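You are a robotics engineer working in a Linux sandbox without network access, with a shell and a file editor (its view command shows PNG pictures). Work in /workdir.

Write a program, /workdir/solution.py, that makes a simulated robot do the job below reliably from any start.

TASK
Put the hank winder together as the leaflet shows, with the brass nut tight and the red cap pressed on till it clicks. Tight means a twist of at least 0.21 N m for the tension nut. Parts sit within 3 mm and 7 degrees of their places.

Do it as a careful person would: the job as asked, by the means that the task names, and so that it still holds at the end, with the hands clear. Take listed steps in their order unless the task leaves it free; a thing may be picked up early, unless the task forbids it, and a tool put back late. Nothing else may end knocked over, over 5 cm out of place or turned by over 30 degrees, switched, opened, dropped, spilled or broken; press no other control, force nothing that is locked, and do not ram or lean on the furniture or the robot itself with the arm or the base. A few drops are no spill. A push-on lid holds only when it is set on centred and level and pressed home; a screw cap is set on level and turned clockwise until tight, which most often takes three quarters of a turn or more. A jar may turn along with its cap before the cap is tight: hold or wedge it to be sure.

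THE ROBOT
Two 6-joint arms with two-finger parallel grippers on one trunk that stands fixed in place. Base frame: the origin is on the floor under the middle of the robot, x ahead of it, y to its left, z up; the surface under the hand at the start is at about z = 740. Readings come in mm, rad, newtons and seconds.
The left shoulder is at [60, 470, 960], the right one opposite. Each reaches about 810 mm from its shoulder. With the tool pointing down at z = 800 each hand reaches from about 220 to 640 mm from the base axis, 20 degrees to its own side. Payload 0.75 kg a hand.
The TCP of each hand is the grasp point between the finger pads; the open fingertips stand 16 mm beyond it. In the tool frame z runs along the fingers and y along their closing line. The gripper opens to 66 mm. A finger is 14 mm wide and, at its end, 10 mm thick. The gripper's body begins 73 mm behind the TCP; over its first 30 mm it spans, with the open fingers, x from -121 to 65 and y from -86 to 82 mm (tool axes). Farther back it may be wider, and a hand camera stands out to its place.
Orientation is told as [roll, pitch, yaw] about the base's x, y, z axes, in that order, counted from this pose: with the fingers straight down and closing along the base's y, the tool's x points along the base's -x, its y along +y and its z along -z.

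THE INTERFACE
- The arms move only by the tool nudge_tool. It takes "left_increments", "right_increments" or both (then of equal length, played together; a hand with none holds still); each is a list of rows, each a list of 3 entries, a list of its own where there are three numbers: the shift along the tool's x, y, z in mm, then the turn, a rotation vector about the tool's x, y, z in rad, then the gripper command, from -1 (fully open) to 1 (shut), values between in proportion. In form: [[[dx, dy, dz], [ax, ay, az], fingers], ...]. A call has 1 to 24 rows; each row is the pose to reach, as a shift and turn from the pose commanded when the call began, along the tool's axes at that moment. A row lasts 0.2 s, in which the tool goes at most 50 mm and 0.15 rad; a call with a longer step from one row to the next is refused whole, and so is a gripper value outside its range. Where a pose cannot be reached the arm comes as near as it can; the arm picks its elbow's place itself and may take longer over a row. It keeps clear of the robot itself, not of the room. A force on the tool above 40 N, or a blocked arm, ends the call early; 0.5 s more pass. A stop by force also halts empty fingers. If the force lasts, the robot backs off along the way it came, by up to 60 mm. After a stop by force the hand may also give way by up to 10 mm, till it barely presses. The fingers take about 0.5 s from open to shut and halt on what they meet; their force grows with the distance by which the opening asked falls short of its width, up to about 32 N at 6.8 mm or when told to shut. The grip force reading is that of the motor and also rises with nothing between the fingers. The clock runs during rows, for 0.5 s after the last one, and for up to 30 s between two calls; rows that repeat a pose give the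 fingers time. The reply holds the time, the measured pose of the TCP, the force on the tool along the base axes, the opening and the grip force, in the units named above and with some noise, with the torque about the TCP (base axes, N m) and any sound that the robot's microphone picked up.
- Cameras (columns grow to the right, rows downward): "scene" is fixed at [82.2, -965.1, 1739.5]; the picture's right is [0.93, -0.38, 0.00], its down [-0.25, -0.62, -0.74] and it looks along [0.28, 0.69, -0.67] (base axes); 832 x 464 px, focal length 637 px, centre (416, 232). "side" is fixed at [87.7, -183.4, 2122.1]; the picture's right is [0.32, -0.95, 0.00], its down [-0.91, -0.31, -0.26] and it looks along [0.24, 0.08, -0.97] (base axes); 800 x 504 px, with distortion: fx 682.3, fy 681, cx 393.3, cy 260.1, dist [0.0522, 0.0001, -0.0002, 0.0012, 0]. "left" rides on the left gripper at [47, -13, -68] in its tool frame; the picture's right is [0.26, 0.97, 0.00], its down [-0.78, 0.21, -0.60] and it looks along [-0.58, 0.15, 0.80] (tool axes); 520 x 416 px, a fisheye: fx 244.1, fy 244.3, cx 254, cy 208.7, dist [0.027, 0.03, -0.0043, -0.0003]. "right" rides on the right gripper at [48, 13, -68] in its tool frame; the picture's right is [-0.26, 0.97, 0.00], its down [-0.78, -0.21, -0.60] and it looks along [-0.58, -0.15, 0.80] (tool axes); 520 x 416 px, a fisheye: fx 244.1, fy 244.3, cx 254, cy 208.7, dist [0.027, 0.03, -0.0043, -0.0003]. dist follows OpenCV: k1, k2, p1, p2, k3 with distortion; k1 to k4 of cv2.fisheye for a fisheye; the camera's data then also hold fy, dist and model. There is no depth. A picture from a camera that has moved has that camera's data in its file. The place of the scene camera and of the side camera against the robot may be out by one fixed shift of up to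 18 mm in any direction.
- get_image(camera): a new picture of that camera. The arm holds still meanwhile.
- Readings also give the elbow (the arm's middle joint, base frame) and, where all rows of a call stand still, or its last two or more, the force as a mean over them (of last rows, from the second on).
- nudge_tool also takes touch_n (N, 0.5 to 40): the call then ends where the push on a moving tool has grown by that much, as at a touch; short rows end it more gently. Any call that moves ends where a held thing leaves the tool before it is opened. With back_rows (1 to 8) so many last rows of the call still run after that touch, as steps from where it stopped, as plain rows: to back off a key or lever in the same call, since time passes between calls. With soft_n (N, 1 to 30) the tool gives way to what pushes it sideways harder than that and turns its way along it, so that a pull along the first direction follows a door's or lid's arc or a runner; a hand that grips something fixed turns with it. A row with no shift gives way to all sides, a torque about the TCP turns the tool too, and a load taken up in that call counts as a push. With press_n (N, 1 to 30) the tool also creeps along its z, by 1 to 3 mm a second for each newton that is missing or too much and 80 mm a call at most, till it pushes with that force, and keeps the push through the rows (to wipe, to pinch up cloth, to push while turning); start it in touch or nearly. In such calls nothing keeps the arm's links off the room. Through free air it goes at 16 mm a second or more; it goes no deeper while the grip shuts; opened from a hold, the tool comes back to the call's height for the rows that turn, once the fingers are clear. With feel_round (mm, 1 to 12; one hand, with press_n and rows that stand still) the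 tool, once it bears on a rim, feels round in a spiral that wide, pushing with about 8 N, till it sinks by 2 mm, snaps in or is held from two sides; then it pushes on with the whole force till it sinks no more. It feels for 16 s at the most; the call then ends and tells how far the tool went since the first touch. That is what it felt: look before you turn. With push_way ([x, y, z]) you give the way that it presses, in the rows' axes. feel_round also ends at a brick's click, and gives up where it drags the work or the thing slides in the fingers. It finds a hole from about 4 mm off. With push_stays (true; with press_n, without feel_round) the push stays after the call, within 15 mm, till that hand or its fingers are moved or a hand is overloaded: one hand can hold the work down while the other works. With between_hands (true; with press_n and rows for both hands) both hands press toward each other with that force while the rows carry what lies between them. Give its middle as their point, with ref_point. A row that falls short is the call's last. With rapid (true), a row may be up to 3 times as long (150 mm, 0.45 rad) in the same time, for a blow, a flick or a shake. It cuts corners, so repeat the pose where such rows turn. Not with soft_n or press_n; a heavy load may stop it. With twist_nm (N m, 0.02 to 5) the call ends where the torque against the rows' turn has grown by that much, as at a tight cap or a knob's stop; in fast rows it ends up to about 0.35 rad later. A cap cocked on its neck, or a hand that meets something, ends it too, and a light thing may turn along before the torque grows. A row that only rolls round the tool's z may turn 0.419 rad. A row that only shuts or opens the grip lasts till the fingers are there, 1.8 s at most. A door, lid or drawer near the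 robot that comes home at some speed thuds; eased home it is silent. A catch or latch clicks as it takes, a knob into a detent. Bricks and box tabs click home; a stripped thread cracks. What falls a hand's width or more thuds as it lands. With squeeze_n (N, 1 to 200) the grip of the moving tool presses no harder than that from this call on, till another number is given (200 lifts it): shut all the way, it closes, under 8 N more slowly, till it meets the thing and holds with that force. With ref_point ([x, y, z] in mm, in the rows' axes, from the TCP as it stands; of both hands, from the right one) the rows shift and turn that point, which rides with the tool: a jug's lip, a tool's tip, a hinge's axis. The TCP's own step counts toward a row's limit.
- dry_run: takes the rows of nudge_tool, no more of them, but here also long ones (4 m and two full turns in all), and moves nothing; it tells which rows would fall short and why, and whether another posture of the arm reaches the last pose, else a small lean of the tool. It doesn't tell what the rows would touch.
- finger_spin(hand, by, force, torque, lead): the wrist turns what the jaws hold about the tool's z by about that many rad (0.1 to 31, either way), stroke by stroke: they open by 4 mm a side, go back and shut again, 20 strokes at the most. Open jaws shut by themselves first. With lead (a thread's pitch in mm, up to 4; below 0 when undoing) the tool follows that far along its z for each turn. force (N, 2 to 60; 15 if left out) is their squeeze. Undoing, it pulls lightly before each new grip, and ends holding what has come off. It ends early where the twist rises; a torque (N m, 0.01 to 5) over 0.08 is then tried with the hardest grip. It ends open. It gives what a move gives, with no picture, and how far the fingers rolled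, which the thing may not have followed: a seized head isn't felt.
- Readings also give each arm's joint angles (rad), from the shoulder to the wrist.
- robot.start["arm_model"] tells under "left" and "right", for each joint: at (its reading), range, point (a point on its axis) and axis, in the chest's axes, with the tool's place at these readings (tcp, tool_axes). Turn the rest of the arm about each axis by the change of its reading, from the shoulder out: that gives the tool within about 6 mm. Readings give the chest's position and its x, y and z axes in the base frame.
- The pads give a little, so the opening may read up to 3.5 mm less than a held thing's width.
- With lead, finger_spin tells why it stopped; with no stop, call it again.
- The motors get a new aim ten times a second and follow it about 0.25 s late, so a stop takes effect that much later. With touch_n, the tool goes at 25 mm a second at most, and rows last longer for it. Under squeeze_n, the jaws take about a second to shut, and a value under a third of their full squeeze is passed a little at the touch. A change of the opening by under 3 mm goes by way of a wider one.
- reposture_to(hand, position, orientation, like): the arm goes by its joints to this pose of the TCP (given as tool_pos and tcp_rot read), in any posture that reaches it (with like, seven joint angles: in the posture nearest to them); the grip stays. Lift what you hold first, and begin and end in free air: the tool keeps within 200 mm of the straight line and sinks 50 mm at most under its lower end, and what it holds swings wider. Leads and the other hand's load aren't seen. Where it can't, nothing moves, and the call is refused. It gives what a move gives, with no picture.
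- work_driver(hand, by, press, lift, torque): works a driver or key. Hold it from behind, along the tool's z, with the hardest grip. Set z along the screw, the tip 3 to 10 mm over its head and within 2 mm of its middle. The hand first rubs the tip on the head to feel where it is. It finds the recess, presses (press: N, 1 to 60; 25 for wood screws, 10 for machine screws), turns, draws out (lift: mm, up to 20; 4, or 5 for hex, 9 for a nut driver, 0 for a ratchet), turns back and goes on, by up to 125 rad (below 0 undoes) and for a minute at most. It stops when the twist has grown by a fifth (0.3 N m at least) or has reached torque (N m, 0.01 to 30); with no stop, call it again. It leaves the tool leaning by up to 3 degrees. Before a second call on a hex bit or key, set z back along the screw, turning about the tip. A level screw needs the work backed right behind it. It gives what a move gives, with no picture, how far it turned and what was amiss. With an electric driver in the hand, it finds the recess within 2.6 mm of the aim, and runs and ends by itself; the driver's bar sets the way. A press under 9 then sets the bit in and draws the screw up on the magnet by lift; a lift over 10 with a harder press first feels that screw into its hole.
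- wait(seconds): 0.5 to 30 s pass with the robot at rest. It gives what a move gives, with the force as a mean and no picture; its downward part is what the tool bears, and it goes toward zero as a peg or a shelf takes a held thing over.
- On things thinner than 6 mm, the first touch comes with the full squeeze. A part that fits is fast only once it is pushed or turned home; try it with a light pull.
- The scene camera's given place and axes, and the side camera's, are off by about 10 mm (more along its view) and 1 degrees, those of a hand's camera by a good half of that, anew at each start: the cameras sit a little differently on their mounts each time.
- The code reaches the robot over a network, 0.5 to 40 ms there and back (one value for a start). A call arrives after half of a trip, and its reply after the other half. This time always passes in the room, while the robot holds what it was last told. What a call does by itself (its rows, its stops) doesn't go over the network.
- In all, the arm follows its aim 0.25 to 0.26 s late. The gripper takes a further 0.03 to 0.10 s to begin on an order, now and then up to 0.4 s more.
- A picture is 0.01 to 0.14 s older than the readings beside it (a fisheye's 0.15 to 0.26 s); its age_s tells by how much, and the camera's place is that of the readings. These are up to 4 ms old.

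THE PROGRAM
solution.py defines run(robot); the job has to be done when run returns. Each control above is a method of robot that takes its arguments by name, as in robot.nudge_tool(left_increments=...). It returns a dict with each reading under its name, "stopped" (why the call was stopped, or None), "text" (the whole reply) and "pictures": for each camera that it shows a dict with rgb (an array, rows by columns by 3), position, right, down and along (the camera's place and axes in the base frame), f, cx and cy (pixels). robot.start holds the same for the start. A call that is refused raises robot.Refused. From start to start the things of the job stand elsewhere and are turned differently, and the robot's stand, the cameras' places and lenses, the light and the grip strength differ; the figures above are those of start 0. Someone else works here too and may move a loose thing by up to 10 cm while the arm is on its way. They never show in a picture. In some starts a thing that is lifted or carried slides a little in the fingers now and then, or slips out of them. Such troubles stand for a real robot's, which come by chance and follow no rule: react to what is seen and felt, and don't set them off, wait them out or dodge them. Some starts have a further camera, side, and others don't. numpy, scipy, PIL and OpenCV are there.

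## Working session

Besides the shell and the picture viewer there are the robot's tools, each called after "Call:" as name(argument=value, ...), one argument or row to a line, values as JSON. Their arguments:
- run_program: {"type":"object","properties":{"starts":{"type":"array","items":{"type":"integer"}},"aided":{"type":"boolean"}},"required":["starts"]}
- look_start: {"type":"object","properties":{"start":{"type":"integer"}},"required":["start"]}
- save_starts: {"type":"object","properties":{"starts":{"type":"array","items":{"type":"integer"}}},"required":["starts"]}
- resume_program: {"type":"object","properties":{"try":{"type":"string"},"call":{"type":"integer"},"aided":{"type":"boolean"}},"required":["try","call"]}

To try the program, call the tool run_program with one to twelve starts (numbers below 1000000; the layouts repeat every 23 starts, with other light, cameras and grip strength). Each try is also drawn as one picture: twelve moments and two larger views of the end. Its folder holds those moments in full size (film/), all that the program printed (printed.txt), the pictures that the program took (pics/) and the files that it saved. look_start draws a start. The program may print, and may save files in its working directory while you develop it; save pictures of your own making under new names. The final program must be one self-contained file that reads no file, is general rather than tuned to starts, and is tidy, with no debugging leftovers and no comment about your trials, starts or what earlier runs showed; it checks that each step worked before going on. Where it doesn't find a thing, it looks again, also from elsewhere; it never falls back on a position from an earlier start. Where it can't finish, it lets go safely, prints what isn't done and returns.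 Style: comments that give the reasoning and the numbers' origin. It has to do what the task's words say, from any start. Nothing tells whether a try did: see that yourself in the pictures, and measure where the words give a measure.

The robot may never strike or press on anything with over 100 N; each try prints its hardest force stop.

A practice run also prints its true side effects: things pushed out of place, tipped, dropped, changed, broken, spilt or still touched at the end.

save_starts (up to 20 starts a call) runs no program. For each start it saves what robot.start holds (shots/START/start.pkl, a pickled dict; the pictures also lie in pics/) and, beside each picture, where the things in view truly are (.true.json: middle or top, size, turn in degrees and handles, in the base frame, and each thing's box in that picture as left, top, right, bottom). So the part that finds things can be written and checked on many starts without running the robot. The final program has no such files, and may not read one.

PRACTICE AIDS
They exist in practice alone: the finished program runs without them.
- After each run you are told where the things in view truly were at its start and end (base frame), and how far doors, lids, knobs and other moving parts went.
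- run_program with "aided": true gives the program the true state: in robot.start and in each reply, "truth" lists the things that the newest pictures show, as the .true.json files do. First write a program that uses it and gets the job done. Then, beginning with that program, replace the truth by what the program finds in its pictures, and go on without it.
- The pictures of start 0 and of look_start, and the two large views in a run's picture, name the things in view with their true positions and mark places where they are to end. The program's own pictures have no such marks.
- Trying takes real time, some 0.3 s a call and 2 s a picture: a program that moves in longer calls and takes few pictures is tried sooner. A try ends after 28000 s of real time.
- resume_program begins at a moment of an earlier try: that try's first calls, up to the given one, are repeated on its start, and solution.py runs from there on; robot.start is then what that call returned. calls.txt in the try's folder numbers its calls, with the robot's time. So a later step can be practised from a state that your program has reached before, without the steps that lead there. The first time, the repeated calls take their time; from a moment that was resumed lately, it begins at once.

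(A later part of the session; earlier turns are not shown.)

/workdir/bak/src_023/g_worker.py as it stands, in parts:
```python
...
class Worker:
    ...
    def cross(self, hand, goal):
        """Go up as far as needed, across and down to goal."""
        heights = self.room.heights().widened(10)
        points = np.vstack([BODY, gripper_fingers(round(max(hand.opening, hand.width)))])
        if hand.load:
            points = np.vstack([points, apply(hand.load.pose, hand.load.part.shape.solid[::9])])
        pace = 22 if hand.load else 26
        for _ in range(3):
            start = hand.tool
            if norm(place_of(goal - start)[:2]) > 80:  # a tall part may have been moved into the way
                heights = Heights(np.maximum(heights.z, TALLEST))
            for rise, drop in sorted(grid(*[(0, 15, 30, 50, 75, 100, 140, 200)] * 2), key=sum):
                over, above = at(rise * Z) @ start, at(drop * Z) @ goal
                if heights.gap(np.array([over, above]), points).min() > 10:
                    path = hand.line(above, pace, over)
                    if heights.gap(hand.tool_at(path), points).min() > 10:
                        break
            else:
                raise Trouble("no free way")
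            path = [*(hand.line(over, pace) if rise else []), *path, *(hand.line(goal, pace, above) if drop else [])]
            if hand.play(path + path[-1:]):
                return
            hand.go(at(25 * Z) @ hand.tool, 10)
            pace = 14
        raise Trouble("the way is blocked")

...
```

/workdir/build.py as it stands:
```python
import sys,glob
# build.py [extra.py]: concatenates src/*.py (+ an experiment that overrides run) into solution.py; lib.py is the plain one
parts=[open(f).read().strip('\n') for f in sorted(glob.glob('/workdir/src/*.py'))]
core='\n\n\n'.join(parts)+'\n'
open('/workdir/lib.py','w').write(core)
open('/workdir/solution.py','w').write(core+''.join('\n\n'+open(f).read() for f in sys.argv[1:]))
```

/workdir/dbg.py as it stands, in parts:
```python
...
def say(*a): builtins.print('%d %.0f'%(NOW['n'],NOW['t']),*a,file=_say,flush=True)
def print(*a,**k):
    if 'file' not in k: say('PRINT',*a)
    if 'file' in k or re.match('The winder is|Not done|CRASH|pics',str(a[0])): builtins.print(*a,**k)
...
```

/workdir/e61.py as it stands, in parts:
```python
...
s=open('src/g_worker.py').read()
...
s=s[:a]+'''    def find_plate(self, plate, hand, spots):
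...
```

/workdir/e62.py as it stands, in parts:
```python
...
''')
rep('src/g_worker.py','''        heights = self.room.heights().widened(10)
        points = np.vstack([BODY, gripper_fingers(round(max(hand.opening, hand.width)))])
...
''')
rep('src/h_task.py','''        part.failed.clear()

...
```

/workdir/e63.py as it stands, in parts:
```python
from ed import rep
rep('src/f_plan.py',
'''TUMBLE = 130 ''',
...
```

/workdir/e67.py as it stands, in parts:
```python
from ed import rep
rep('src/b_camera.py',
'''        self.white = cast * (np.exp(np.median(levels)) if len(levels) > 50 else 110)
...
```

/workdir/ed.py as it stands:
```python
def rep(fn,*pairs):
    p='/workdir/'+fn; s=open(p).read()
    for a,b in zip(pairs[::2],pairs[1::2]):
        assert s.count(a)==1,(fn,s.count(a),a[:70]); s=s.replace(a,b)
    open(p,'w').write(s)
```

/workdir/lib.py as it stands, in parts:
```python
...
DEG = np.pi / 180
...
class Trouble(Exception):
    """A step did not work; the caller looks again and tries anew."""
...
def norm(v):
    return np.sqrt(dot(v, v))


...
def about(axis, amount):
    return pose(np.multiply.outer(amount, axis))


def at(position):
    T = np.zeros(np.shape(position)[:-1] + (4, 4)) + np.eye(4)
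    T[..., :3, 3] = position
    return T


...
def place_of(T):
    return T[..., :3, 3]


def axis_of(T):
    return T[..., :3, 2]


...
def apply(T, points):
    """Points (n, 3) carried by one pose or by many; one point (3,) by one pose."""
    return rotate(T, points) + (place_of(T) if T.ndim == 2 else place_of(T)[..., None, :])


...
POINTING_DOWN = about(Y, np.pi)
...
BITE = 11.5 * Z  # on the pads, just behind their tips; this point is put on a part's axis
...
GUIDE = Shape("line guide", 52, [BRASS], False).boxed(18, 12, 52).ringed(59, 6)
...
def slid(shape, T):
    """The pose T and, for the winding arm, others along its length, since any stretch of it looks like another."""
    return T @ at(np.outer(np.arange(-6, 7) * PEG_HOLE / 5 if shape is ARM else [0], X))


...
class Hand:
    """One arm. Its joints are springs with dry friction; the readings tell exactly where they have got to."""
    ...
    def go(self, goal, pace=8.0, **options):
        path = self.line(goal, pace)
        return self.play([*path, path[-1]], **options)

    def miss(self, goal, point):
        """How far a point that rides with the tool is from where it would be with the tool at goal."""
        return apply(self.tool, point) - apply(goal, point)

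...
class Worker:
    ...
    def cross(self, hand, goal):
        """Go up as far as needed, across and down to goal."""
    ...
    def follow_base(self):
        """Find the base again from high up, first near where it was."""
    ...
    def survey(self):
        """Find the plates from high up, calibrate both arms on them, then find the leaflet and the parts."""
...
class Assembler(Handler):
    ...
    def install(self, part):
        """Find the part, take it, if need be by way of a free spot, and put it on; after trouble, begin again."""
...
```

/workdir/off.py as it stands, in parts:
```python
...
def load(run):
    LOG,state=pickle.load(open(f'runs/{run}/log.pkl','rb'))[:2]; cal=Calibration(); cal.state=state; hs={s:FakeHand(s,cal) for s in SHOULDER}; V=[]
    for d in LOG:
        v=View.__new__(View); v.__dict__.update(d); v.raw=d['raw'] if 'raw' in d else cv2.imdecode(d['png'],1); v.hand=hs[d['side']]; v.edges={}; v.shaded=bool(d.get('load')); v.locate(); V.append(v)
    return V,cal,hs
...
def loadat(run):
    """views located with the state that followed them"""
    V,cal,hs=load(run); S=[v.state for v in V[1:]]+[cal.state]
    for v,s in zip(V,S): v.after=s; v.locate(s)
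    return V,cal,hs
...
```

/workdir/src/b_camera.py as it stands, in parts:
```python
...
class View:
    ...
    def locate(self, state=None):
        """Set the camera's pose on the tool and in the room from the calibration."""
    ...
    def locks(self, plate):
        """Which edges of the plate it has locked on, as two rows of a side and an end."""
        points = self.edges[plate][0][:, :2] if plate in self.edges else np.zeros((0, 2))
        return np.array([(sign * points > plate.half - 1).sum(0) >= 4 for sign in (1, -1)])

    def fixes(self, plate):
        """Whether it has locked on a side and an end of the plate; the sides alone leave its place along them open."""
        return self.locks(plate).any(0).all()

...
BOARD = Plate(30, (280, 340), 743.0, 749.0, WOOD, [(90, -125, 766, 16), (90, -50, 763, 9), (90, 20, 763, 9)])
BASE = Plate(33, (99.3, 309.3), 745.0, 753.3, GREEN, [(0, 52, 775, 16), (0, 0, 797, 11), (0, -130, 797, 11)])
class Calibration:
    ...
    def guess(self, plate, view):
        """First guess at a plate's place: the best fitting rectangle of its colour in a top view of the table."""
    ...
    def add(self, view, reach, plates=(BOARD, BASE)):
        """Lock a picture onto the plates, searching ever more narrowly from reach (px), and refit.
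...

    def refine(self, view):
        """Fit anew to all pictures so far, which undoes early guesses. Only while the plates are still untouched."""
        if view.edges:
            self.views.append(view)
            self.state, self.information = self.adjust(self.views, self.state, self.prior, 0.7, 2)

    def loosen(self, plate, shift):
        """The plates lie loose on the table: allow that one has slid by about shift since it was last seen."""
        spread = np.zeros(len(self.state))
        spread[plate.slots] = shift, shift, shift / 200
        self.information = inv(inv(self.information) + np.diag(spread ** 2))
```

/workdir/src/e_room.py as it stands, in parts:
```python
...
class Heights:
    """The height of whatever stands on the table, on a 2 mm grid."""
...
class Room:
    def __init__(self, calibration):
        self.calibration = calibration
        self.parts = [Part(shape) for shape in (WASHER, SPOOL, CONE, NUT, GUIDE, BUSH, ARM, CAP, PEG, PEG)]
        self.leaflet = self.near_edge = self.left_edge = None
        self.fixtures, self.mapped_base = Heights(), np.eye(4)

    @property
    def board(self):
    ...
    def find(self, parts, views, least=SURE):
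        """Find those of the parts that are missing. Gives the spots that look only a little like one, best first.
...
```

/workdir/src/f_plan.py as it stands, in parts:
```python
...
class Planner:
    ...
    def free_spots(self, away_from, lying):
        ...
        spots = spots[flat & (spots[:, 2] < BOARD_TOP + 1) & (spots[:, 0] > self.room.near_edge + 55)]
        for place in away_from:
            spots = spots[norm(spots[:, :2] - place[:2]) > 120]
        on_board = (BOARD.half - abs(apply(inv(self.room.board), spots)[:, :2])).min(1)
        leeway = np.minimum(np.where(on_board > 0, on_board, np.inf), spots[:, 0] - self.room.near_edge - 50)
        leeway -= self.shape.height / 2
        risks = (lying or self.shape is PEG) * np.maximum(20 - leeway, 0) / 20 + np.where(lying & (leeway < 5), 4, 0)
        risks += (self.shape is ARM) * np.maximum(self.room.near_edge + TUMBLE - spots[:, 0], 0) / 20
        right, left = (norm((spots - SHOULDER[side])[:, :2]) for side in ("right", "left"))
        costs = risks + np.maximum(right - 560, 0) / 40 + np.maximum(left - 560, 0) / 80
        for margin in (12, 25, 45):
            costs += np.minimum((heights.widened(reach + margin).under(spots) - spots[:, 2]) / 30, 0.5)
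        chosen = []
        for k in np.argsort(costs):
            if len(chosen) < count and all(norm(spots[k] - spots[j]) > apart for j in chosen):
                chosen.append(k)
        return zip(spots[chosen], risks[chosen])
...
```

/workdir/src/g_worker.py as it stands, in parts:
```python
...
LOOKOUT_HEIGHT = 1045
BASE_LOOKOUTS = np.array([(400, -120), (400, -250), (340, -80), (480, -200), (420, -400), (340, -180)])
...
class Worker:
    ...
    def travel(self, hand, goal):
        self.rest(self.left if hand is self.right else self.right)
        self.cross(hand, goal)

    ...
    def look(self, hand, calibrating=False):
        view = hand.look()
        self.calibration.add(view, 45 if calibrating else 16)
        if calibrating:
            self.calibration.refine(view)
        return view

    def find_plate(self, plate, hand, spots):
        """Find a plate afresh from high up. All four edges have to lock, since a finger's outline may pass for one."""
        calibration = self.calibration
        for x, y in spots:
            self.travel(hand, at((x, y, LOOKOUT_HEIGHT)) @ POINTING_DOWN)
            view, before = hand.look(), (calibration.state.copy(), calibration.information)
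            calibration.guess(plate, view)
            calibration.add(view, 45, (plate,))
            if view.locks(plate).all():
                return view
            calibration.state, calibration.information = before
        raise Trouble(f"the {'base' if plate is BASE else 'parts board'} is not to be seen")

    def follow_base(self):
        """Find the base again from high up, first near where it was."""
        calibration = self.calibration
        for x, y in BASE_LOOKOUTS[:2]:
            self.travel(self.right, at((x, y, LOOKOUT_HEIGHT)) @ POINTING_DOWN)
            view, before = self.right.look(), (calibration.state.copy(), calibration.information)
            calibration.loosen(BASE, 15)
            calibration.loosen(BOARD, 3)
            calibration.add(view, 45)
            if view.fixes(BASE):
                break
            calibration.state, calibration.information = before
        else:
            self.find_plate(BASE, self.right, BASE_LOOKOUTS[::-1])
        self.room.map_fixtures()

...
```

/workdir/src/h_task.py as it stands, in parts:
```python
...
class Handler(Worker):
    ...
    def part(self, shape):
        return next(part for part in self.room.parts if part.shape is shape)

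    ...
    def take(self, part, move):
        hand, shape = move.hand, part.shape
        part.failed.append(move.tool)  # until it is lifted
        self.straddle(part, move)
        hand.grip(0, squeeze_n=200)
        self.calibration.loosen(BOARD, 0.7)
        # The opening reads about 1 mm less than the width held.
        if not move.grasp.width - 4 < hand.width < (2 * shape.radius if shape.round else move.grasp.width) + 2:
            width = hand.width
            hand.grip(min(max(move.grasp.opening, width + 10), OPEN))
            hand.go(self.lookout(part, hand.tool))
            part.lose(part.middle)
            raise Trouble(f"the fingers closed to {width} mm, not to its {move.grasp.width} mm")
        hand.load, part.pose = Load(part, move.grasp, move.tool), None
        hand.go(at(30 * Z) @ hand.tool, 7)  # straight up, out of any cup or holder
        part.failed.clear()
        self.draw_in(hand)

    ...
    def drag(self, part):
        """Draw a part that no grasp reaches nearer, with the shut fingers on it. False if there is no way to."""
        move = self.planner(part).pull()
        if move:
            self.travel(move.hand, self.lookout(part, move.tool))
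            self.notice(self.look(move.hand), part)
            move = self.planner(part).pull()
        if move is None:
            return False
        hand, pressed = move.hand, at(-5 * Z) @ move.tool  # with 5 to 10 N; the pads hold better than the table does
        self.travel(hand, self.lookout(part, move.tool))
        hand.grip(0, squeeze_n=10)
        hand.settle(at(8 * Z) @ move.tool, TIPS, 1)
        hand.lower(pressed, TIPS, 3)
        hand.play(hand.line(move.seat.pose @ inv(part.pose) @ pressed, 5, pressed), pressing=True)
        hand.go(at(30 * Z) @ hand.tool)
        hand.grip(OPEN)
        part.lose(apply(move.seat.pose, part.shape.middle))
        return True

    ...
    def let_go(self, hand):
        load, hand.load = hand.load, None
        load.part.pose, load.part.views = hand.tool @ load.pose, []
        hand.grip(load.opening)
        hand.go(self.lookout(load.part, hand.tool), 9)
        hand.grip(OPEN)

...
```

```bash
cd /workdir && cat > t72.py <<'E'
import glob,re,sys,numpy as np
def vec(s): return np.array(s.split(),float)
R=[]
for d in sorted(glob.glob('runs/0[234]*_start*')):
    try: say=open(d+'/say.txt').read().split('\n'); tr={int(l.split()[0]):l for l in open(d+'/trace.txt')}
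    except Exception: continue
    mv=None
    for l in say:
        if ' MOVE ' in l: mv=l
        m=re.match(r'(\d+) \d+  in (\d+) ',l)
        if not m: continue
        e=int(m[1])-int(m[2]); n=next((k for k in range(e,e-6,-1) if k in tr and "'squeeze_n': 200" in tr[k]),None)
        if n is None: continue
        g=lambda k:[vec(x) for x in re.findall(r'\[(.*?)\]',tr[k])[:3]]
        a,b=g(n),g(e); R.append((round(b[0][2]-a[0][2],1),d[5:],e-n,a[2][2],mv))
R.sort(); print(len(R))
for r in R[:14]: print(*r)
E
python t72.py; for r in 032_start2013 032_start2021; do n=$(grep -m1 'MOVE.*line guide' runs/$r/say.txt | cut -d' ' -f1); awk -v n=$n '$1>=n+6 && $1<=n+20' runs/$r/trace.txt | cut -c1-190; awk -v n=$n '$1>=n && $1<=n+50' runs/$r/say.txt | cut -c1-150; done; sed -n 200,330p src/e_room.py
```

```text
478
2.5 042_start5034 1 0.93 485 865 MOVE 57 line guide [559.  -31.6 775. ] tilt 0 r lean 35 z 30 cost 3.3 relay tilt 0
18.3 037_start5004 1 0.94 81 1324 MOVE 19 winding arm [457.1   9.  761.7] tilt 3 r lean -15 z 7 cost 1.1 final
20.1 034_start3009 1 0.8 285 501 MOVE 41 nut [614.   76.1 749.9] tilt 0 l lean -30 z 11 cost 2.8 relay tilt 0
21.4 042_start5030 1 0.87 500 842 MOVE 55 bush [397.6  70.5 762.9] tilt 0 r lean 20 z 13 cost 1.7 final
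21.7 042_start6001 1 0.92 162 333 MOVE 26 spool [410.6  -0.1 769.4] tilt 0 r lean -5 z 20 cost 0.1 final
22.2 042_start5030 1 1.13 128 273 MOVE 23 spool [628.3 196.2 769. ] tilt 0 l lean -25 z 20 cost 2.8 relay tilt 0
22.4 038_start2 1 0.92 156 351 MOVE 28 winding arm [478.6  43.1 765. ] tilt 90 r lean -90 z 8 cost 4.7 relay tilt 50
22.6 034_start2998 1 0.81 182 355 MOVE 29 spool [650.  100.3 760.8] tilt 0 l lean -35 z 20 cost 3.1 relay tilt 0
22.6 042_start6005 1 1.23 133 270 MOVE 23 spool [574.8 156.5 769.8] tilt 0 l lean -20 z 20 cost 2.3 relay tilt 0
22.7 034_start2990 1 0.77 195 385 MOVE 33 spool [698.3 -98.8 760.3] tilt 0 r lean -50 z 28 cost 5.3 relay tilt 0
22.8 042_start6005 1 1.0 176 341 MOVE 30 spool [430.5  -4.1 769.3] tilt 0 r lean -10 z 20 cost 0.4 final
22.9 038_start18 1 0.99 111 253 MOVE 22 winding arm [350.7  10.  757.5] tilt 0 r lean -0 z 7 cost 2.1 relay tilt 0
23.0 038_start10 1 0.99 86 218 MOVE 19 winding arm [ 556.6 -136.1  754.2] tilt 15 r lean 35 z 8 cost 2.1 relay tilt 90
23.1 042_start6002 1 1.02 150 317 MOVE 25 spool [606.1 221.1 767.1] tilt 16 l lean -30 z 20 cost 2.9 relay tilt 0
403 696.4 r 2  [582.2 -37.1 795.5] F [3.9 5.4 4.9] w 26.7 q [ 0.84  1.18  0.64 -0.68  0.97 -2.08] 
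404 697.3 r 2  [581.5 -37.9 791.2] F [-13.3 -18.2   5.2] w 26.7 q [ 0.84  1.19  0.63 -0.68  0.97 -2.09] 
405 698.3 r 2  [581.6 -36.9 791.6] F [-23.9 -27.4   5.8] w 26.7 q [ 0.85  1.19  0.62 -0.68  0.97 -2.09] 
406 699.4 r 3 {'squeeze_n': 200} [580.1 -35.2 791.4] F [-12.  -12.9   4.3] w 11.0 q [ 0.85  1.19  0.62 -0.68  0.97 -2.09] 
407 700.6 r 8  [579.1 -35.6 796.5] F [-19.7 -21.9   3.2] w 11.0 q [ 0.85  1.18  0.63 -0.68  0.98 -2.09] stopped in row 4 (right hand): the force on the tool passed its limit at 40 N (the rea
408 702.8 r 8  [582.5 -34.7 822.8] F [ 7.5  8.1 -8.1] w 10.9 q [ 0.85  1.13  0.64 -0.66  0.99 -2.12] 
409 708.2 r 24  [398.1 -44.3 902.4] F [12.4 23.3 -3. ] w 10.9 q [ 1.11  0.85  0.89 -0.62  1.58 -1.35] 
410 711.4 r 13  [362.8 -49.1 820.8] F [1.6 4.1 4.1] w 10.9 q [ 1.17  0.96  0.97 -0.6   1.55 -1.04] 
411 712.4 r 0 {'seconds': 0.5} [362.7 -49.5 819.5] F [-1.2 -1.9  4.3] w 10.9 q [ 1.17  0.97  0.97 -0.6   1.55 -1.04] 
413 714.6 r 6  [361.8 -51.2 806.4] F [3.  7.8 4.1] w 10.9 q [ 1.17  0.98  0.99 -0.62  1.53 -1.02] 
414 715.6 r 2  [361.3 -52.5 802.2] F [ -7.  -16.5   4.7] w 10.9 q [ 1.17  0.99  0.99 -0.62  1.53 -1.02] 
415 716.5 r 2  [361.2 -52.6 800.5] F [-3.2 -7.7  4.8] w 10.9 q [ 1.17  0.99  0.99 -0.62  1.53 -1.02] 
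416 717.5 r 2  [361.  -52.6 797. ] F [-4.2 -8.7  5.9] w 10.9 q [ 1.17  1.    0.99 -0.62  1.52 -1.02] 
417 718.4 r 2  [361.3 -52.5 796.6] F [ -6.1 -13.2   6.7] w 10.9 q [ 1.17  1.    0.99 -0.62  1.52 -1.02] 
397 686 MOVE 43 line guide [588.6 -28.8 774.6] tilt 6 r lean 40 z 38 cost 3.9 relay tilt 0
405 698  miss [-0.3  0.3 -0.2]
407 701 ! r  4 : the force on the tool passed its limit at 40 N 
408 703 took w 10.9
412 712  inhand 44 [-0.4  0.2  0.4] tilt -1.0 
418 719   lower set_down 2.5 from [-0.2 -1.2 12.5] to [ 0.  -1.7  2.4] F 8
427 733 MOVE 46 line guide [367.7 -47.1 775. ] tilt 0 r lean -0 z 30 cost 0.0 final
436 746  miss [2.3 3.  2. ]
438 749 took w 16.8
442 757  inhand 47 [3.5 0.1 2.2] tilt 1.3 
494 871.0 r 7  [555.7 -35.5 793.2] F [5.6 5.6 4.9] w 25.8 q [ 0.84  1.05  0.85 -0.53  0.85 -2.1 ] 
495 872.0 r 2  [555.5 -35.4 790.7] F [5.1 5.2 4.9] w 25.8 q [ 0.84  1.05  0.85 -0.53  0.85 -2.1 ] 
496 873.0 r 2  [555.3 -35.5 788.3] F [5.  4.5 5.5] w 25.8 q [ 0.84  1.06  0.86 -0.53  0.84 -2.1 ] 
497 873.9 r 2  [555.1 -35.6 785.8] F [4.2 4.9 4.8] w 25.8 q [ 0.84  1.06  0.86 -0.54  0.84 -2.09] 
498 875.1 r 3 {'squeeze_n': 200} [554.3 -35.  785.2] F [-3.5 -3.8  5.4] w 11.2 q [ 0.84  1.06  0.86 -0.53  0.84 -2.09] 
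499 877.2 r 8  [550.7 -37.2 795. ] F [ 11.5  12.  -17.2] w 11.2 q [ 0.84  1.04  0.85 -0.51  0.89 -2.12] 
500 878.6 r 24  [546.9 -41.6 796. ] F [-2.5 -2.7  0.6] w 11.2 q [ 0.84  1.04  0.84 -0.49  0.94 -2.14] stopped in row 4 (right hand): the force on the tool passed its limit at 40 N (the readi
501 880.3 r 6  [549.7 -38.6 829.8] F [ 2.6  1.8 -8.9] w 11.2 q [ 0.84  0.99  0.83 -0.48  0.96 -2.17] 
502 885.7 r 24  [454.  -32.5 873.4] F [18.7 26.6 -3.7] w 11.2 q [ 0.99  0.86  0.92 -0.49  1.28 -1.73] 
503 891.1 r 24  [349.  -34.2 854.9] F [2.2 5.4 5.2] w 11.2 q [ 1.18  0.9   0.94 -0.54  1.58 -1.1 ] 
504 892.8 r 6  [351.1 -34.5 809.5] F [2.1 5.3 5.2] w 11.2 q [ 1.18  0.96  0.97 -0.54  1.5  -1.05] 
505 893.9 r 0 {'seconds': 0.5} [351.1 -34.7 809. ] F [0.8 5.2 6.2] w 11.2 q [ 1.18  0.97  0.97 -0.54  1.5  -1.05] 
507 895.6 r 5  [348.8 -34.2 798.9] F [-2.  -4.3  4.7] w 11.2 q [ 1.18  0.98  0.99 -0.54  1.47 -1.03] 
508 896.5 r 2  [348.9 -33.  795.4] F [-2.7 -5.8  5.7] w 11.2 q [ 1.19  0.98  1.   -0.55  1.45 -1.02] 
488 861 MOVE 58 line guide [563.  -32.9 775.1] tilt 0 r lean 35 z 30 cost 3.3 relay tilt 0
497 874  miss [-0.2 -0.4 -0.8]
499 877 took w 11.2
500 879 ! r  4 : the force on the tool passed its limit at 40 N 
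506 894  inhand 59 [-0.8 -0.4  1.4] tilt -0.2 
512 900   lower set_down 2.5 from [-0.6 -0.8 11.9] to [-0.1  0.3 -1.1] F 6
521 915 MOVE 61 line guide [357.3 -34.2 775. ] tilt 0 r lean -0 z 30 cost 0.0 final
529 926  miss [ 0.6 -0.4 -1.9]
531 929 took w 17.2
535 937  inhand 62 [-1.1  0.2 -1.8] tilt 0.4 
                                       *map(leaflet_points, feet))

    def heights(self, without=None):
        return self.fixtures.plus(*(apply(part.pose, part.shape.solid) for part in self.parts
                                    if part.pose is not None and part is not without))

    def loose(self, besides=None):
        return [part for part in self.parts if part.pose is not None and not part.fitted and part is not besides]

    def gone(self, part, view):
        """Whether a picture has a clear line of sight to where the part was, and does not show it there."""
        shape = part.shape
        points, normals = apply(part.pose, shape.faces[:, :3]), rotate(part.pose, shape.faces[:, 3:6])
        sight = unit(view.eye - points)
        steps = points + sight * np.arange(12, 130, 4)[:, None, None]
        open_view = (self.heights(without=part).widened(4).under(steps) < steps[..., 2]).all(0)
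        facing = np.maximum(dot(sight, normals), 0) * shape.shows_paint(sight, normals)
        weight = facing * open_view * view.shows(points) * (norm(view.eye - points) < 260)
        paint = shape.likeness(view.colour(view.project(points)), shape.faces[:, 6], view.shaded)
        return weight.sum() > 0.5 * facing.sum() and weight @ paint < 0.15 * weight.sum()

    def on_table(self, points):
        """Which points lie over the open table, at least 6 mm inside its edges and in front of the leaflet."""
        inside = (points[:, 0] > self.near_edge + 6) & (points[:, 1] < self.left_edge - 6)
        if self.leaflet is None:
            return inside
        behind, beside, _ = apply(inv(self.leaflet), points).T
        return inside & ((behind < -6) | (abs(beside) > 225 + np.maximum(behind, 0)))

    def fit(self, shape, views, guesses):
        """Fit a loose part. If it seems to stand flat on table, board or base, it is tried exactly so as well:
        pictures from above tell its height and tilt less well than that does."""
        fit = Fit(shape, views, guesses)
        if shape is ARM:
            fit = Fit(shape, views, slid(shape, fit.pose))
        T = fit.pose if axis_of(fit.pose)[2] > 0 else flipped(shape, fit.pose)
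        x, y, bottom = place_of(T)
        level = max([TABLE] + [top for plate, top in ((BOARD, BOARD_TOP), (BASE, BASE_TOP)) if np.all(
            abs(apply(inv(plate.pose(self.calibration.state)), place_of(T))[:2]) < plate.half)])
        if angle(axis_of(T), Z) < 25 * DEG and abs(bottom - level) < 14:
            T = frame(T[:3, 0], Z, (x, y, level))
            T = T if axis_of(fit.pose)[2] > 0 else flipped(shape, T)
            flat = Fit(shape, views, T[None], (5, 3, 2, 1.2), (20, 20, 0.2, 0.003, 0.003, 0.6))
            if flat.score > 0.85 * fit.score:
                return flat
        return fit

    def candidates(self, parts, views):
        """Fits of these parts' shapes at the spots where their colours show from all sides, each with its pictures."""
        xs, ys = np.arange(self.near_edge - 40, 780, 3), np.arange(self.base[1, 3] - 230, self.left_edge + 60, 3)
        spots = grid(xs, ys, [TABLE])
        spots[:, 2] = self.fixtures.widened(6, cv2.erode).under(spots)
        free = (spots[:, 2] < 760) & (self.heights().under(spots) <= self.fixtures.under(spots))
        shapes, heights = list(dict.fromkeys(part.shape for part in parts)), np.array([9, 18, 28, 42])
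        tests = [paleness if shape.paints[0] is PALE else shape.paints[0] for shape in shapes]
        levels = np.array([votes(views, spots + height * Z, tests, self.on_table) for height in heights])
        # When only a few parts are left to find, fainter spots are tried as well.
        spare, faint = (2, 0.3) if len(parts) > 3 else (5, 0.08)
        for k, shape in enumerate(shapes):
            maps = levels[heights < shape.height + 8, k].reshape(-1, len(xs), len(ys))
            if tests[k] is paleness:  # what is pale over more than 40 mm is no part
                maps = [cv2.morphologyEx(level, cv2.MORPH_TOPHAT, disc(15)) for level in maps]
            blurred = [cv2.GaussianBlur(level * free.reshape(level.shape), (0, 0), min(shape.radius, 16) / 6)
                       for level in maps]
            strength, extent = np.max(blurred, 0).ravel(), max(shape.radius, shape.height / 2)
            lookalikes = sum(part.shape.paints[0] is shape.paints[0] for part in parts)
            for tried in range(lookalikes + spare):
                if strength.max() < (0.08 if tried < lookalikes else faint):
                    break
                spot = spots[strength.argmax()].copy()
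                core = (norm(spots - spot) < 1.7 * extent) & (strength > 0.7 * strength.max())
                spot[:2] = spots[core, :2].mean(0)
                strength[norm(spots[:, :2] - spot[:2]) < 1.1 * extent + 8] = 0
                chosen = telling_views(views, spot + 12 * Z)
                if len(chosen) > 1:
                    yield self.fit(shape, chosen, resting_poses(shape, spot)), shape, chosen

    def find(self, parts, views, least=SURE):
        """Find those of the parts that are missing. Gives the spots that look only a little like one, best first.

        The best fits choose first, and no two parts share a spot.
        """
        parts, hints = [part for part in parts if part.pose is None], []
        for fit, shape, chosen in sorted(self.candidates(parts, views) if parts else [], key=lambda one: -one[0].score):
            middle = apply(fit.pose, shape.middle)
            wanted = [part for part in parts if part.shape is shape and part.pose is None]
            if wanted and all(norm(part.middle - middle) > 16 for part in self.parts if part.pose is not None):
                # Close to the leaflet a weak fit will not do: the sheet's white foot passes for a pale part.
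                if fit.good and fit.score > (least if self.on_table(middle[None] + 10 * X)[0] else SURE):
                    wanted[0].pose, wanted[0].views = fit.pose, chosen
                else:
                    hints.append(middle)
        # The parts that are found no longer draw the search away from their neighbours.
        return hints if all(part.pose is None for part in parts) else self.find(parts, views, least)
```

```bash
cd /workdir && cat > e68.py <<'E'
from ed import rep
rep('src/h_task.py',
'''        hand.go(at(30 * Z) @ hand.tool, 7)  # straight up, out of any cup or holder
''',
'''        start = hand.tool
        hand.go(at(30 * Z) @ start, 7)  # straight up, out of any cup or holder
        if hand.miss(start, BITE)[2] < 15:  # friction and the load take up to 12 mm off a free lift
            hand.go(start, 7, pressing=True)
            self.let_go(hand)
            raise Trouble("it jams and would take the board along")
''',
'''            hand.go(at(30 * Z) @ hand.tool)
            raise Trouble("something lies on the spot''',
'''            hand.go(at(30 * Z) @ hand.tool)
            self.room.uneven.append(apply(seat.pose, load.part.shape.middle))
            raise Trouble("something lies on the spot''')
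rep('src/e_room.py',
'''        self.fixtures, self.mapped_base = Heights(), np.eye(4)
''',
'''        self.fixtures, self.mapped_base = Heights(), np.eye(4)
        self.uneven = []  # the spots where a part could not be set down
''')
rep('src/f_plan.py',
'''        right, left = (norm(''',
'''        risks += sum(3 * (norm((spots - place)[:, :2]) < 60) for place in self.room.uneven)
        right, left = (norm(''')
rep('src/b_camera.py',
'''    def refine(self, view):''',
'''    def find(self, plate, view):
        """Find a plate anywhere in a picture. All four edges have to lock: a finger's outline may pass for one."""
        before = self.state.copy(), self.information
        self.guess(plate, view)
        self.add(view, 45, (plate,))
        found = view.locks(plate).all()
        if not found:
            self.state, self.information = before
        return found

    def refine(self, view):''')
rep('src/g_worker.py',
'''        """Find a plate afresh from high up. All four edges have to lock, since a finger's outline may pass for one."""
        calibration = self.calibration
        for x, y in spots:
            self.travel(hand, at((x, y, LOOKOUT_HEIGHT)) @ POINTING_DOWN)
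            view, before = hand.look(), (calibration.state.copy(), calibration.information)
            calibration.guess(plate, view)
            calibration.add(view, 45, (plate,))
            if view.locks(plate).all():
                return view
            calibration.state, calibration.information = before
''',
'''        """Find a plate afresh from high up."""
        for x, y in spots:
            self.travel(hand, at((x, y, LOOKOUT_HEIGHT)) @ POINTING_DOWN)
            view = hand.look()
            if self.calibration.find(plate, view):
                return view
''',
'''        """Find the base again from high up, first near where it was."""''',
'''        """Find the base again from high up, first near where it was, and the board too if that has slid."""''',
'''            self.find_plate(BASE, self.right, BASE_LOOKOUTS[::-1])
''',
'''            view = self.find_plate(BASE, self.right, BASE_LOOKOUTS[::-1])
        if not view.fixes(BOARD):
            calibration.find(BOARD, view)
''')
E
python e68.py && python build.py && cat > t73.py <<'E'
from off import *
import glob
for run in sys.argv[1:]:
    run=run.split('/')[-1]
    try: V,cal,hs=loadat(run)
    except Exception as e: continue
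    o=[]
    for k,v in enumerate(V):
        if k>19 and v.hand.side=='right' and place_of(v.tool)[2]>1025 and axis_of(v.tool)[2]<-.98:
            cal.state=v.state.copy(); cal.information=np.diag(np.r_[[1/(.1*DEG)**2]*6,[4]*6,[1/(.1*DEG)**2]*3,[1/(.1*DEG)**2]*6,[4]*6,[1/(.1*DEG)**2]*3,4,4,1e5,4,4,1e5]); v.locate()
            cal.loosen(BASE,15); cal.loosen(BOARD,3); cal.add(v,45); f=v.fixes(BOARD); b=cal.state.copy()
            r=cal.find(BOARD,v); d=(cal.state-b)[30:33]*(1,1,57.3)
            if not f or norm(d)>3: o.append(f'{k} fix {f} find {r} {d.round(1)}')
            else: o.append('+' if r else '.')
    if o: print(run,*o,flush=True)
E
OMP_NUM_THREADS=1 timeout 100 python t73.py runs/042_* & OMP_NUM_THREADS=1 timeout 100 python t73.py runs/034_* runs/032_*; wait
```

```text
042_start5028 +
034_start2990 +
042_start5030 + +
034_start2991 + +
034_start2993 . .
034_start2994 + +
034_start2997 +
034_start2998 +
042_start5034 61 fix False find True [-23.6 -43.2  -2.4] 65 fix False find True [-23.9 -43.2  -2.4] 70 fix False find True [-23.8 -43.2  -2.4] 74 fix False find False [0. 0. 0.] 81 fix False find False [0. 0. 0.] 88 fix False find True [-30.7 -43.8  -2. ] 95 fix False find True [-30.  -41.5  -1.8] 102 fix False find True [-28.7 -42.5  -1.5] 109 fix False find True [-27.8 -42.9  -1.3] 116 fix False find True [-27.2 -43.5  -1.1] 123 fix False find True [-26.2 -44.   -0.9] + + + +
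042_start6000 + + +
042_start6001 +
034_start2999 . . . .
042_start6002 +
034_start3003 + +
042_start6003 + +
042_start6004 + +
034_start3004 . . .
042_start6005 + + +
042_start6006 . . .
034_start3009 . . .
042_start6007 . +
034_start3011 + +
042_start6008 +
034_start3012 +
032_start2004 . .
032_start2007 + +
032_start2010 + .
032_start2011 . .
032_start2013 +
032_start2014 +
032_start2015 . +
032_start2016 . . . .
032_start2017 + +
032_start2018 . . . .
032_start2020 . . .
032_start2021 + + + + +
```

```bash
cd /workdir && cp dbg.py exp10.py && cat >> exp10.py <<'E'

_go=Hand.go; ST={'n':0}
def go(h,goal,pace=8.0,**k):
    if pace==7 and not k and h.load and h.load.part.shape is GUIDE and ST['n']==0:
        ST['n']=1; s=h.tool; kind=int(abs(h.robot.start['left_tool_pos'][0])*10)%4
        c=apply(s,BITE); y=s[:3,1]; x=np.cross(y,Z); ax,a=((y,9),(y,-9),(x,6),(Z,10))[kind]
        tw=at(c)@about(ax,a*DEG)@at(-c); _go(h,tw@s,7,pressing=True)
        r=_go(h,at(30*Z)@tw@s,7); say('CANTED',kind,h.miss(s,BITE)); return r
    return _go(h,goal,pace,**k)
Hand.go=go
def assemble(s):
    s.survey(); s.install(s.part(GUIDE)); s.follow_base()
Assembler.assemble=assemble
E
python build.py exp10.py
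```

```text
(no output)
```

Call:
run_program(
  starts=[5034,2021,6000,6001,6004,6007],
)

```text
start 5034: the program ran to its end; ended at 366 s after 186 calls; force stops 4, the hardest at 40 N; side effects: none; picture: runs/043_start5034/film.png
truly, at the start (base frame, mm): cork drag washer middle [306.0, 146.0, 746.0], turned -57.0 degrees; feed spool middle [410.0, 281.0, 766.0], turned 170.0 degrees; tension cone middle [544.0, 21.0, 757.0], turned -136.0 degrees; line guide middle [560.0, -30.0, 782.0], turned -90.0 degrees; arm bush middle [426.0, 186.0, 763.0], turned -94.0 degrees; winding arm middle [624.0, 255.0, 756.0], turned -170.0 degrees; hank peg middle [462.0, 80.0, 782.0], turned 81.0 degrees; hank peg middle [639.0, 185.0, 773.0], turned -71.0 degrees; tension nut middle [311.0, 246.0, 749.0], turned 40.0 degrees; spindle cap middle [608.0, 47.0, 758.0], turned 30.0 degrees; winder parts board middle [470.0, 95.0, 752.0], turned -90.0 degrees; winder base middle [460.0, -265.0, 787.0], turned -90.0 degrees; winder leaflet middle [759.0, -97.0, 873.0], turned -89.0 degrees
truly, at the end (base frame, mm): cork drag washer middle [305.0, 146.0, 746.0], turned -57.0 degrees; feed spool middle [409.0, 280.0, 766.0], turned 169.0 degrees; tension cone middle [539.0, 18.0, 757.0], turned -137.0 degrees; line guide middle [460.0, -213.0, 787.0], turned -90.0 degrees; arm bush middle [424.0, 185.0, 763.0], turned -96.0 degrees; winding arm middle [623.0, 250.0, 756.0], turned -169.0 degrees; hank peg middle [458.0, 78.0, 782.0], turned 80.0 degrees; hank peg middle [639.0, 185.0, 773.0], turned -71.0 degrees; tension nut middle [311.0, 246.0, 749.0], turned 40.0 degrees; spindle cap middle [603.0, 43.0, 758.0], turned 29.0 degrees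; yellow beaded hook middle [377.0, -558.0, 756.0], turned -82.0 degrees; blue beaded hook middle [462.0, -576.0, 756.0], turned -96.0 degrees; yellow rig braid middle [390.0, -663.0, 750.0]; winder base middle [460.0, -265.0, 787.0], turned -90.0 degrees; blue rig braid middle [470.0, -678.0, 750.0]; rig parts board middle [470.0, -675.0, 747.0], turned -90.0 degrees
The winder is put together.
pics 30 cpu 14 mem 188 fitted 1

start 2021: the program ran to its end; ended at 363 s after 176 calls; force stops 1, the hardest at 40 N; side effects: none; picture: runs/043_start2021/film.png
truly, at the start (base frame, mm): cork drag washer middle [306.0, 146.0, 746.0], turned -57.0 degrees; feed spool middle [410.0, 281.0, 766.0], turned 170.0 degrees; tension cone middle [544.0, 21.0, 757.0], turned -136.0 degrees; line guide middle [560.0, -30.0, 782.0], turned -90.0 degrees; arm bush middle [426.0, 186.0, 763.0], turned -94.0 degrees; winding arm middle [624.0, 255.0, 756.0], turned -170.0 degrees; hank peg middle [462.0, 80.0, 782.0], turned 81.0 degrees; hank peg middle [639.0, 185.0, 773.0], turned -71.0 degrees; tension nut middle [311.0, 246.0, 749.0], turned 40.0 degrees; spindle cap middle [608.0, 47.0, 758.0], turned 30.0 degrees; winder parts board middle [470.0, 95.0, 752.0], turned -90.0 degrees; winder base middle [460.0, -265.0, 787.0], turned -90.0 degrees
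truly, at the end (base frame, mm): cork drag washer middle [306.0, 146.0, 746.0], turned -57.0 degrees; feed spool middle [409.0, 279.0, 766.0], turned 170.0 degrees; tension cone middle [546.0, 21.0, 757.0], turned -136.0 degrees; line guide middle [460.0, -213.0, 787.0], turned -90.0 degrees; arm bush middle [427.0, 185.0, 763.0], turned -94.0 degrees; winding arm middle [624.0, 255.0, 756.0], turned -170.0 degrees; hank peg middle [463.0, 79.0, 782.0], turned 82.0 degrees; hank peg middle [639.0, 185.0, 773.0], turned -71.0 degrees; tension nut middle [311.0, 246.0, 749.0], turned 40.0 degrees; spindle cap middle [610.0, 48.0, 758.0], turned 30.0 degrees; yellow beaded hook middle [377.0, -558.0, 756.0], turned -82.0 degrees; blue beaded hook middle [462.0, -576.0, 756.0], turned -96.0 degrees; yellow rig braid middle [390.0, -663.0, 750.0]; winder base middle [460.0, -265.0, 787.0], turned -90.0 degrees; blue rig braid middle [470.0, -678.0, 750.0]; rig parts board middle [470.0, -675.0, 747.0], turned -90.0 degrees
The winder is put together.
pics 29 cpu 14 mem 189 fitted 1

start 6000: the program ran to its end; ended at 320 s after 152 calls; force stops 0; side effects: none; picture: runs/043_start6000/film.png
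truly, at the start (base frame, mm): cork drag washer middle [306.0, 146.0, 746.0], turned -57.0 degrees; feed spool middle [410.0, 281.0, 766.0], turned 170.0 degrees; tension cone middle [544.0, 21.0, 757.0], turned -136.0 degrees; line guide middle [560.0, -30.0, 782.0], turned -90.0 degrees; arm bush middle [426.0, 187.0, 763.0], turned -94.0 degrees; winding arm middle [624.0, 255.0, 756.0], turned -170.0 degrees; hank peg middle [462.0, 80.0, 782.0], turned 81.0 degrees; hank peg middle [639.0, 185.0, 773.0], turned -71.0 degrees; tension nut middle [311.0, 246.0, 749.0], turned 40.0 degrees; spindle cap middle [608.0, 47.0, 758.0], turned 30.0 degrees; winder parts board middle [470.0, 95.0, 752.0], turned -90.0 degrees; winder base middle [460.0, -265.0, 787.0], turned -90.0 degrees; winder leaflet middle [759.0, -97.0, 873.0], turned -89.0 degrees
truly, at the end (base frame, mm): cork drag washer middle [306.0, 146.0, 746.0], turned -57.0 degrees; feed spool middle [410.0, 280.0, 766.0], turned 171.0 degrees; tension cone middle [544.0, 20.0, 757.0], turned -136.0 degrees; line guide middle [460.0, -213.0, 787.0], turned 90.0 degrees; arm bush middle [427.0, 186.0, 763.0], turned -95.0 degrees; winding arm middle [624.0, 254.0, 756.0], turned -169.0 degrees; hank peg middle [462.0, 79.0, 782.0], turned 81.0 degrees; hank peg middle [639.0, 185.0, 773.0], turned -71.0 degrees; tension nut middle [311.0, 246.0, 749.0], turned 40.0 degrees; spindle cap middle [608.0, 46.0, 758.0], turned 29.0 degrees; yellow beaded hook middle [377.0, -558.0, 756.0], turned -82.0 degrees; blue beaded hook middle [463.0, -575.0, 756.0], turned -96.0 degrees; yellow rig braid middle [391.0, -663.0, 750.0]; winder base middle [460.0, -265.0, 787.0], turned -90.0 degrees; blue rig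 braid middle [471.0, -678.0, 750.0]; rig parts board middle [470.0, -675.0, 747.0], turned -90.0 degrees
The winder is put together.
pics 27 cpu 12 mem 219 fitted 1

start 6001: the program ran to its end; ended at 366 s after 184 calls; force stops 1, the hardest at 40 N; side effects: none; picture: runs/043_start6001/film.png
truly, at the start (base frame, mm): cork drag washer middle [399.0, -28.0, 755.0], turned -90.0 degrees; feed spool middle [359.0, 280.0, 766.0], turned -62.0 degrees; tension cone middle [433.0, 272.0, 755.0], turned 172.0 degrees; line guide middle [560.0, -30.0, 782.0], turned -90.0 degrees; arm bush middle [396.0, 68.0, 763.0], turned -173.0 degrees; winding arm middle [637.0, 51.0, 748.0], turned -96.0 degrees; hank peg middle [381.0, -73.0, 782.0], turned -174.0 degrees; hank peg middle [379.0, -117.0, 773.0], turned 92.0 degrees; tension nut middle [321.0, 170.0, 753.0], turned -91.0 degrees; spindle cap middle [307.0, -158.0, 749.0], turned 32.0 degrees; winder base middle [460.0, -265.0, 787.0], turned -90.0 degrees; winder parts board middle [470.0, 95.0, 752.0], turned -90.0 degrees
truly, at the end (base frame, mm): cork drag washer middle [393.0, -31.0, 755.0], turned -91.0 degrees; feed spool middle [359.0, 280.0, 766.0], turned -62.0 degrees; tension cone middle [433.0, 270.0, 754.0], turned 172.0 degrees; line guide middle [460.0, -213.0, 787.0], turned 90.0 degrees; arm bush middle [392.0, 65.0, 763.0], turned -174.0 degrees; winding arm middle [637.0, 51.0, 748.0], turned -96.0 degrees; hank peg middle [374.0, -76.0, 782.0], turned -176.0 degrees; hank peg middle [379.0, -117.0, 773.0], turned 92.0 degrees; tension nut middle [319.0, 169.0, 753.0], turned -93.0 degrees; spindle cap middle [307.0, -158.0, 749.0], turned 32.0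 degrees; yellow beaded hook middle [377.0, -558.0, 756.0], turned -82.0 degrees; blue beaded hook middle [463.0, -575.0, 756.0], turned -96.0 degrees; yellow rig braid middle [391.0, -663.0, 750.0]; winder base middle [460.0, -265.0, 787.0], turned -90.0 degrees; blue rig braid middle [471.0, -678.0, 750.0]; rig parts board middle [470.0, -675.0, 747.0], turned -90.0 degrees
The winder is put together.
pics 29 cpu 14 mem 186 fitted 1

start 6004: the program ran to its end; ended at 318 s after 153 calls; force stops 0; side effects: none; picture: runs/043_start6004/film.png
truly, at the start (base frame, mm): cork drag washer middle [362.0, -80.0, 753.0], turned -160.0 degrees; feed spool middle [623.0, 67.0, 766.0], turned -97.0 degrees; tension cone middle [639.0, 195.0, 748.0], turned -98.0 degrees; line guide middle [560.0, -30.0, 782.0], turned -90.0 degrees; arm bush middle [302.0, 236.0, 753.0], turned -85.0 degrees; winding arm middle [460.0, 135.0, 765.0], turned -90.0 degrees; hank peg middle [535.0, 277.0, 773.0], turned 41.0 degrees; hank peg middle [577.0, -112.0, 773.0], turned -102.0 degrees; tension nut middle [345.0, 183.0, 758.0], turned -153.0 degrees; spindle cap middle [532.0, 42.0, 758.0], turned -47.0 degrees; winder parts board middle [470.0, 95.0, 752.0], turned -90.0 degrees; winder base middle [460.0, -265.0, 787.0], turned -90.0 degrees
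truly, at the end (base frame, mm): cork drag washer middle [362.0, -81.0, 753.0], turned -162.0 degrees; feed spool middle [626.0, 67.0, 766.0], turned -96.0 degrees; tension cone middle [639.0, 195.0, 748.0], turned -98.0 degrees; line guide middle [460.0, -213.0, 787.0], turned -90.0 degrees; arm bush middle [302.0, 236.0, 753.0], turned -85.0 degrees; winding arm middle [461.0, 134.0, 765.0], turned -90.0 degrees; hank peg middle [535.0, 277.0, 773.0], turned 41.0 degrees; hank peg middle [577.0, -112.0, 773.0], turned -102.0 degrees; tension nut middle [346.0, 182.0, 758.0], turned -153.0 degrees; spindle cap middle [533.0, 41.0, 758.0], turned -47.0 degrees; yellow beaded hook middle [377.0, -558.0, 756.0], turned -82.0 degrees; blue beaded hook middle [463.0, -575.0, 756.0], turned -96.0 degrees; yellow rig braid middle [391.0, -663.0, 750.0]; winder base middle [460.0, -265.0, 787.0], turned -90.0 degrees; blue rig braid middle [471.0, -678.0, 750.0]; rig parts board middle [470.0, -675.0, 747.0], turned -90.0 degrees
The winder is put together.
pics 27 cpu 12 mem 186 fitted 1

start 6007: the program ran to its end; ended at 436 s after 218 calls; force stops 0; side effects: none; picture: runs/043_start6007/film.png
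truly, at the start (base frame, mm): cork drag washer middle [375.0, -25.0, 755.0], turned -90.0 degrees; feed spool middle [569.0, 174.0, 769.0], turned 165.0 degrees; tension cone middle [490.0, 29.0, 757.0], turned -160.0 degrees; line guide middle [560.0, -30.0, 782.0], turned -90.0 degrees; arm bush middle [377.0, -105.0, 753.0], turned 17.0 degrees; winding arm middle [621.0, -74.0, 756.0], turned 176.0 degrees; hank peg middle [637.0, 115.0, 773.0], turned -70.0 degrees; hank peg middle [546.0, -126.0, 773.0], turned -165.0 degrees; tension nut middle [317.0, 285.0, 749.0], turned -24.0 degrees; spindle cap middle [519.0, 85.0, 758.0], turned 87.0 degrees; winder parts board middle [470.0, 95.0, 752.0], turned -90.0 degrees; winder base middle [460.0, -265.0, 787.0], turned -90.0 degrees
truly, at the end (base frame, mm): cork drag washer middle [373.0, -27.0, 755.0], turned -88.0 degrees; feed spool middle [569.0, 171.0, 769.0], turned 165.0 degrees; tension cone middle [489.0, 27.0, 757.0], turned -160.0 degrees; line guide middle [460.0, -213.0, 787.0], turned -90.0 degrees; arm bush middle [377.0, -105.0, 753.0], turned 17.0 degrees; winding arm middle [620.0, -76.0, 756.0], turned 176.0 degrees; hank peg middle [637.0, 115.0, 773.0], turned -70.0 degrees; hank peg middle [546.0, -126.0, 773.0], turned -165.0 degrees; tension nut middle [317.0, 285.0, 749.0], turned -24.0 degrees; spindle cap middle [518.0, 83.0, 758.0], turned 87.0 degrees; yellow beaded hook middle [377.0, -558.0, 756.0], turned -82.0 degrees; blue beaded hook middle [462.0, -576.0, 756.0], turned -96.0 degrees; yellow rig braid middle [390.0, -663.0, 750.0]; winder base middle [460.0, -265.0, 787.0], turned -90.0 degrees; blue rig braid middle [470.0, -678.0, 750.0]; rig parts board middle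 [470.0, -675.0, 747.0], turned -90.0 degrees
The winder is put together.
pics 40 cpu 19 mem 220 fitted 1
```

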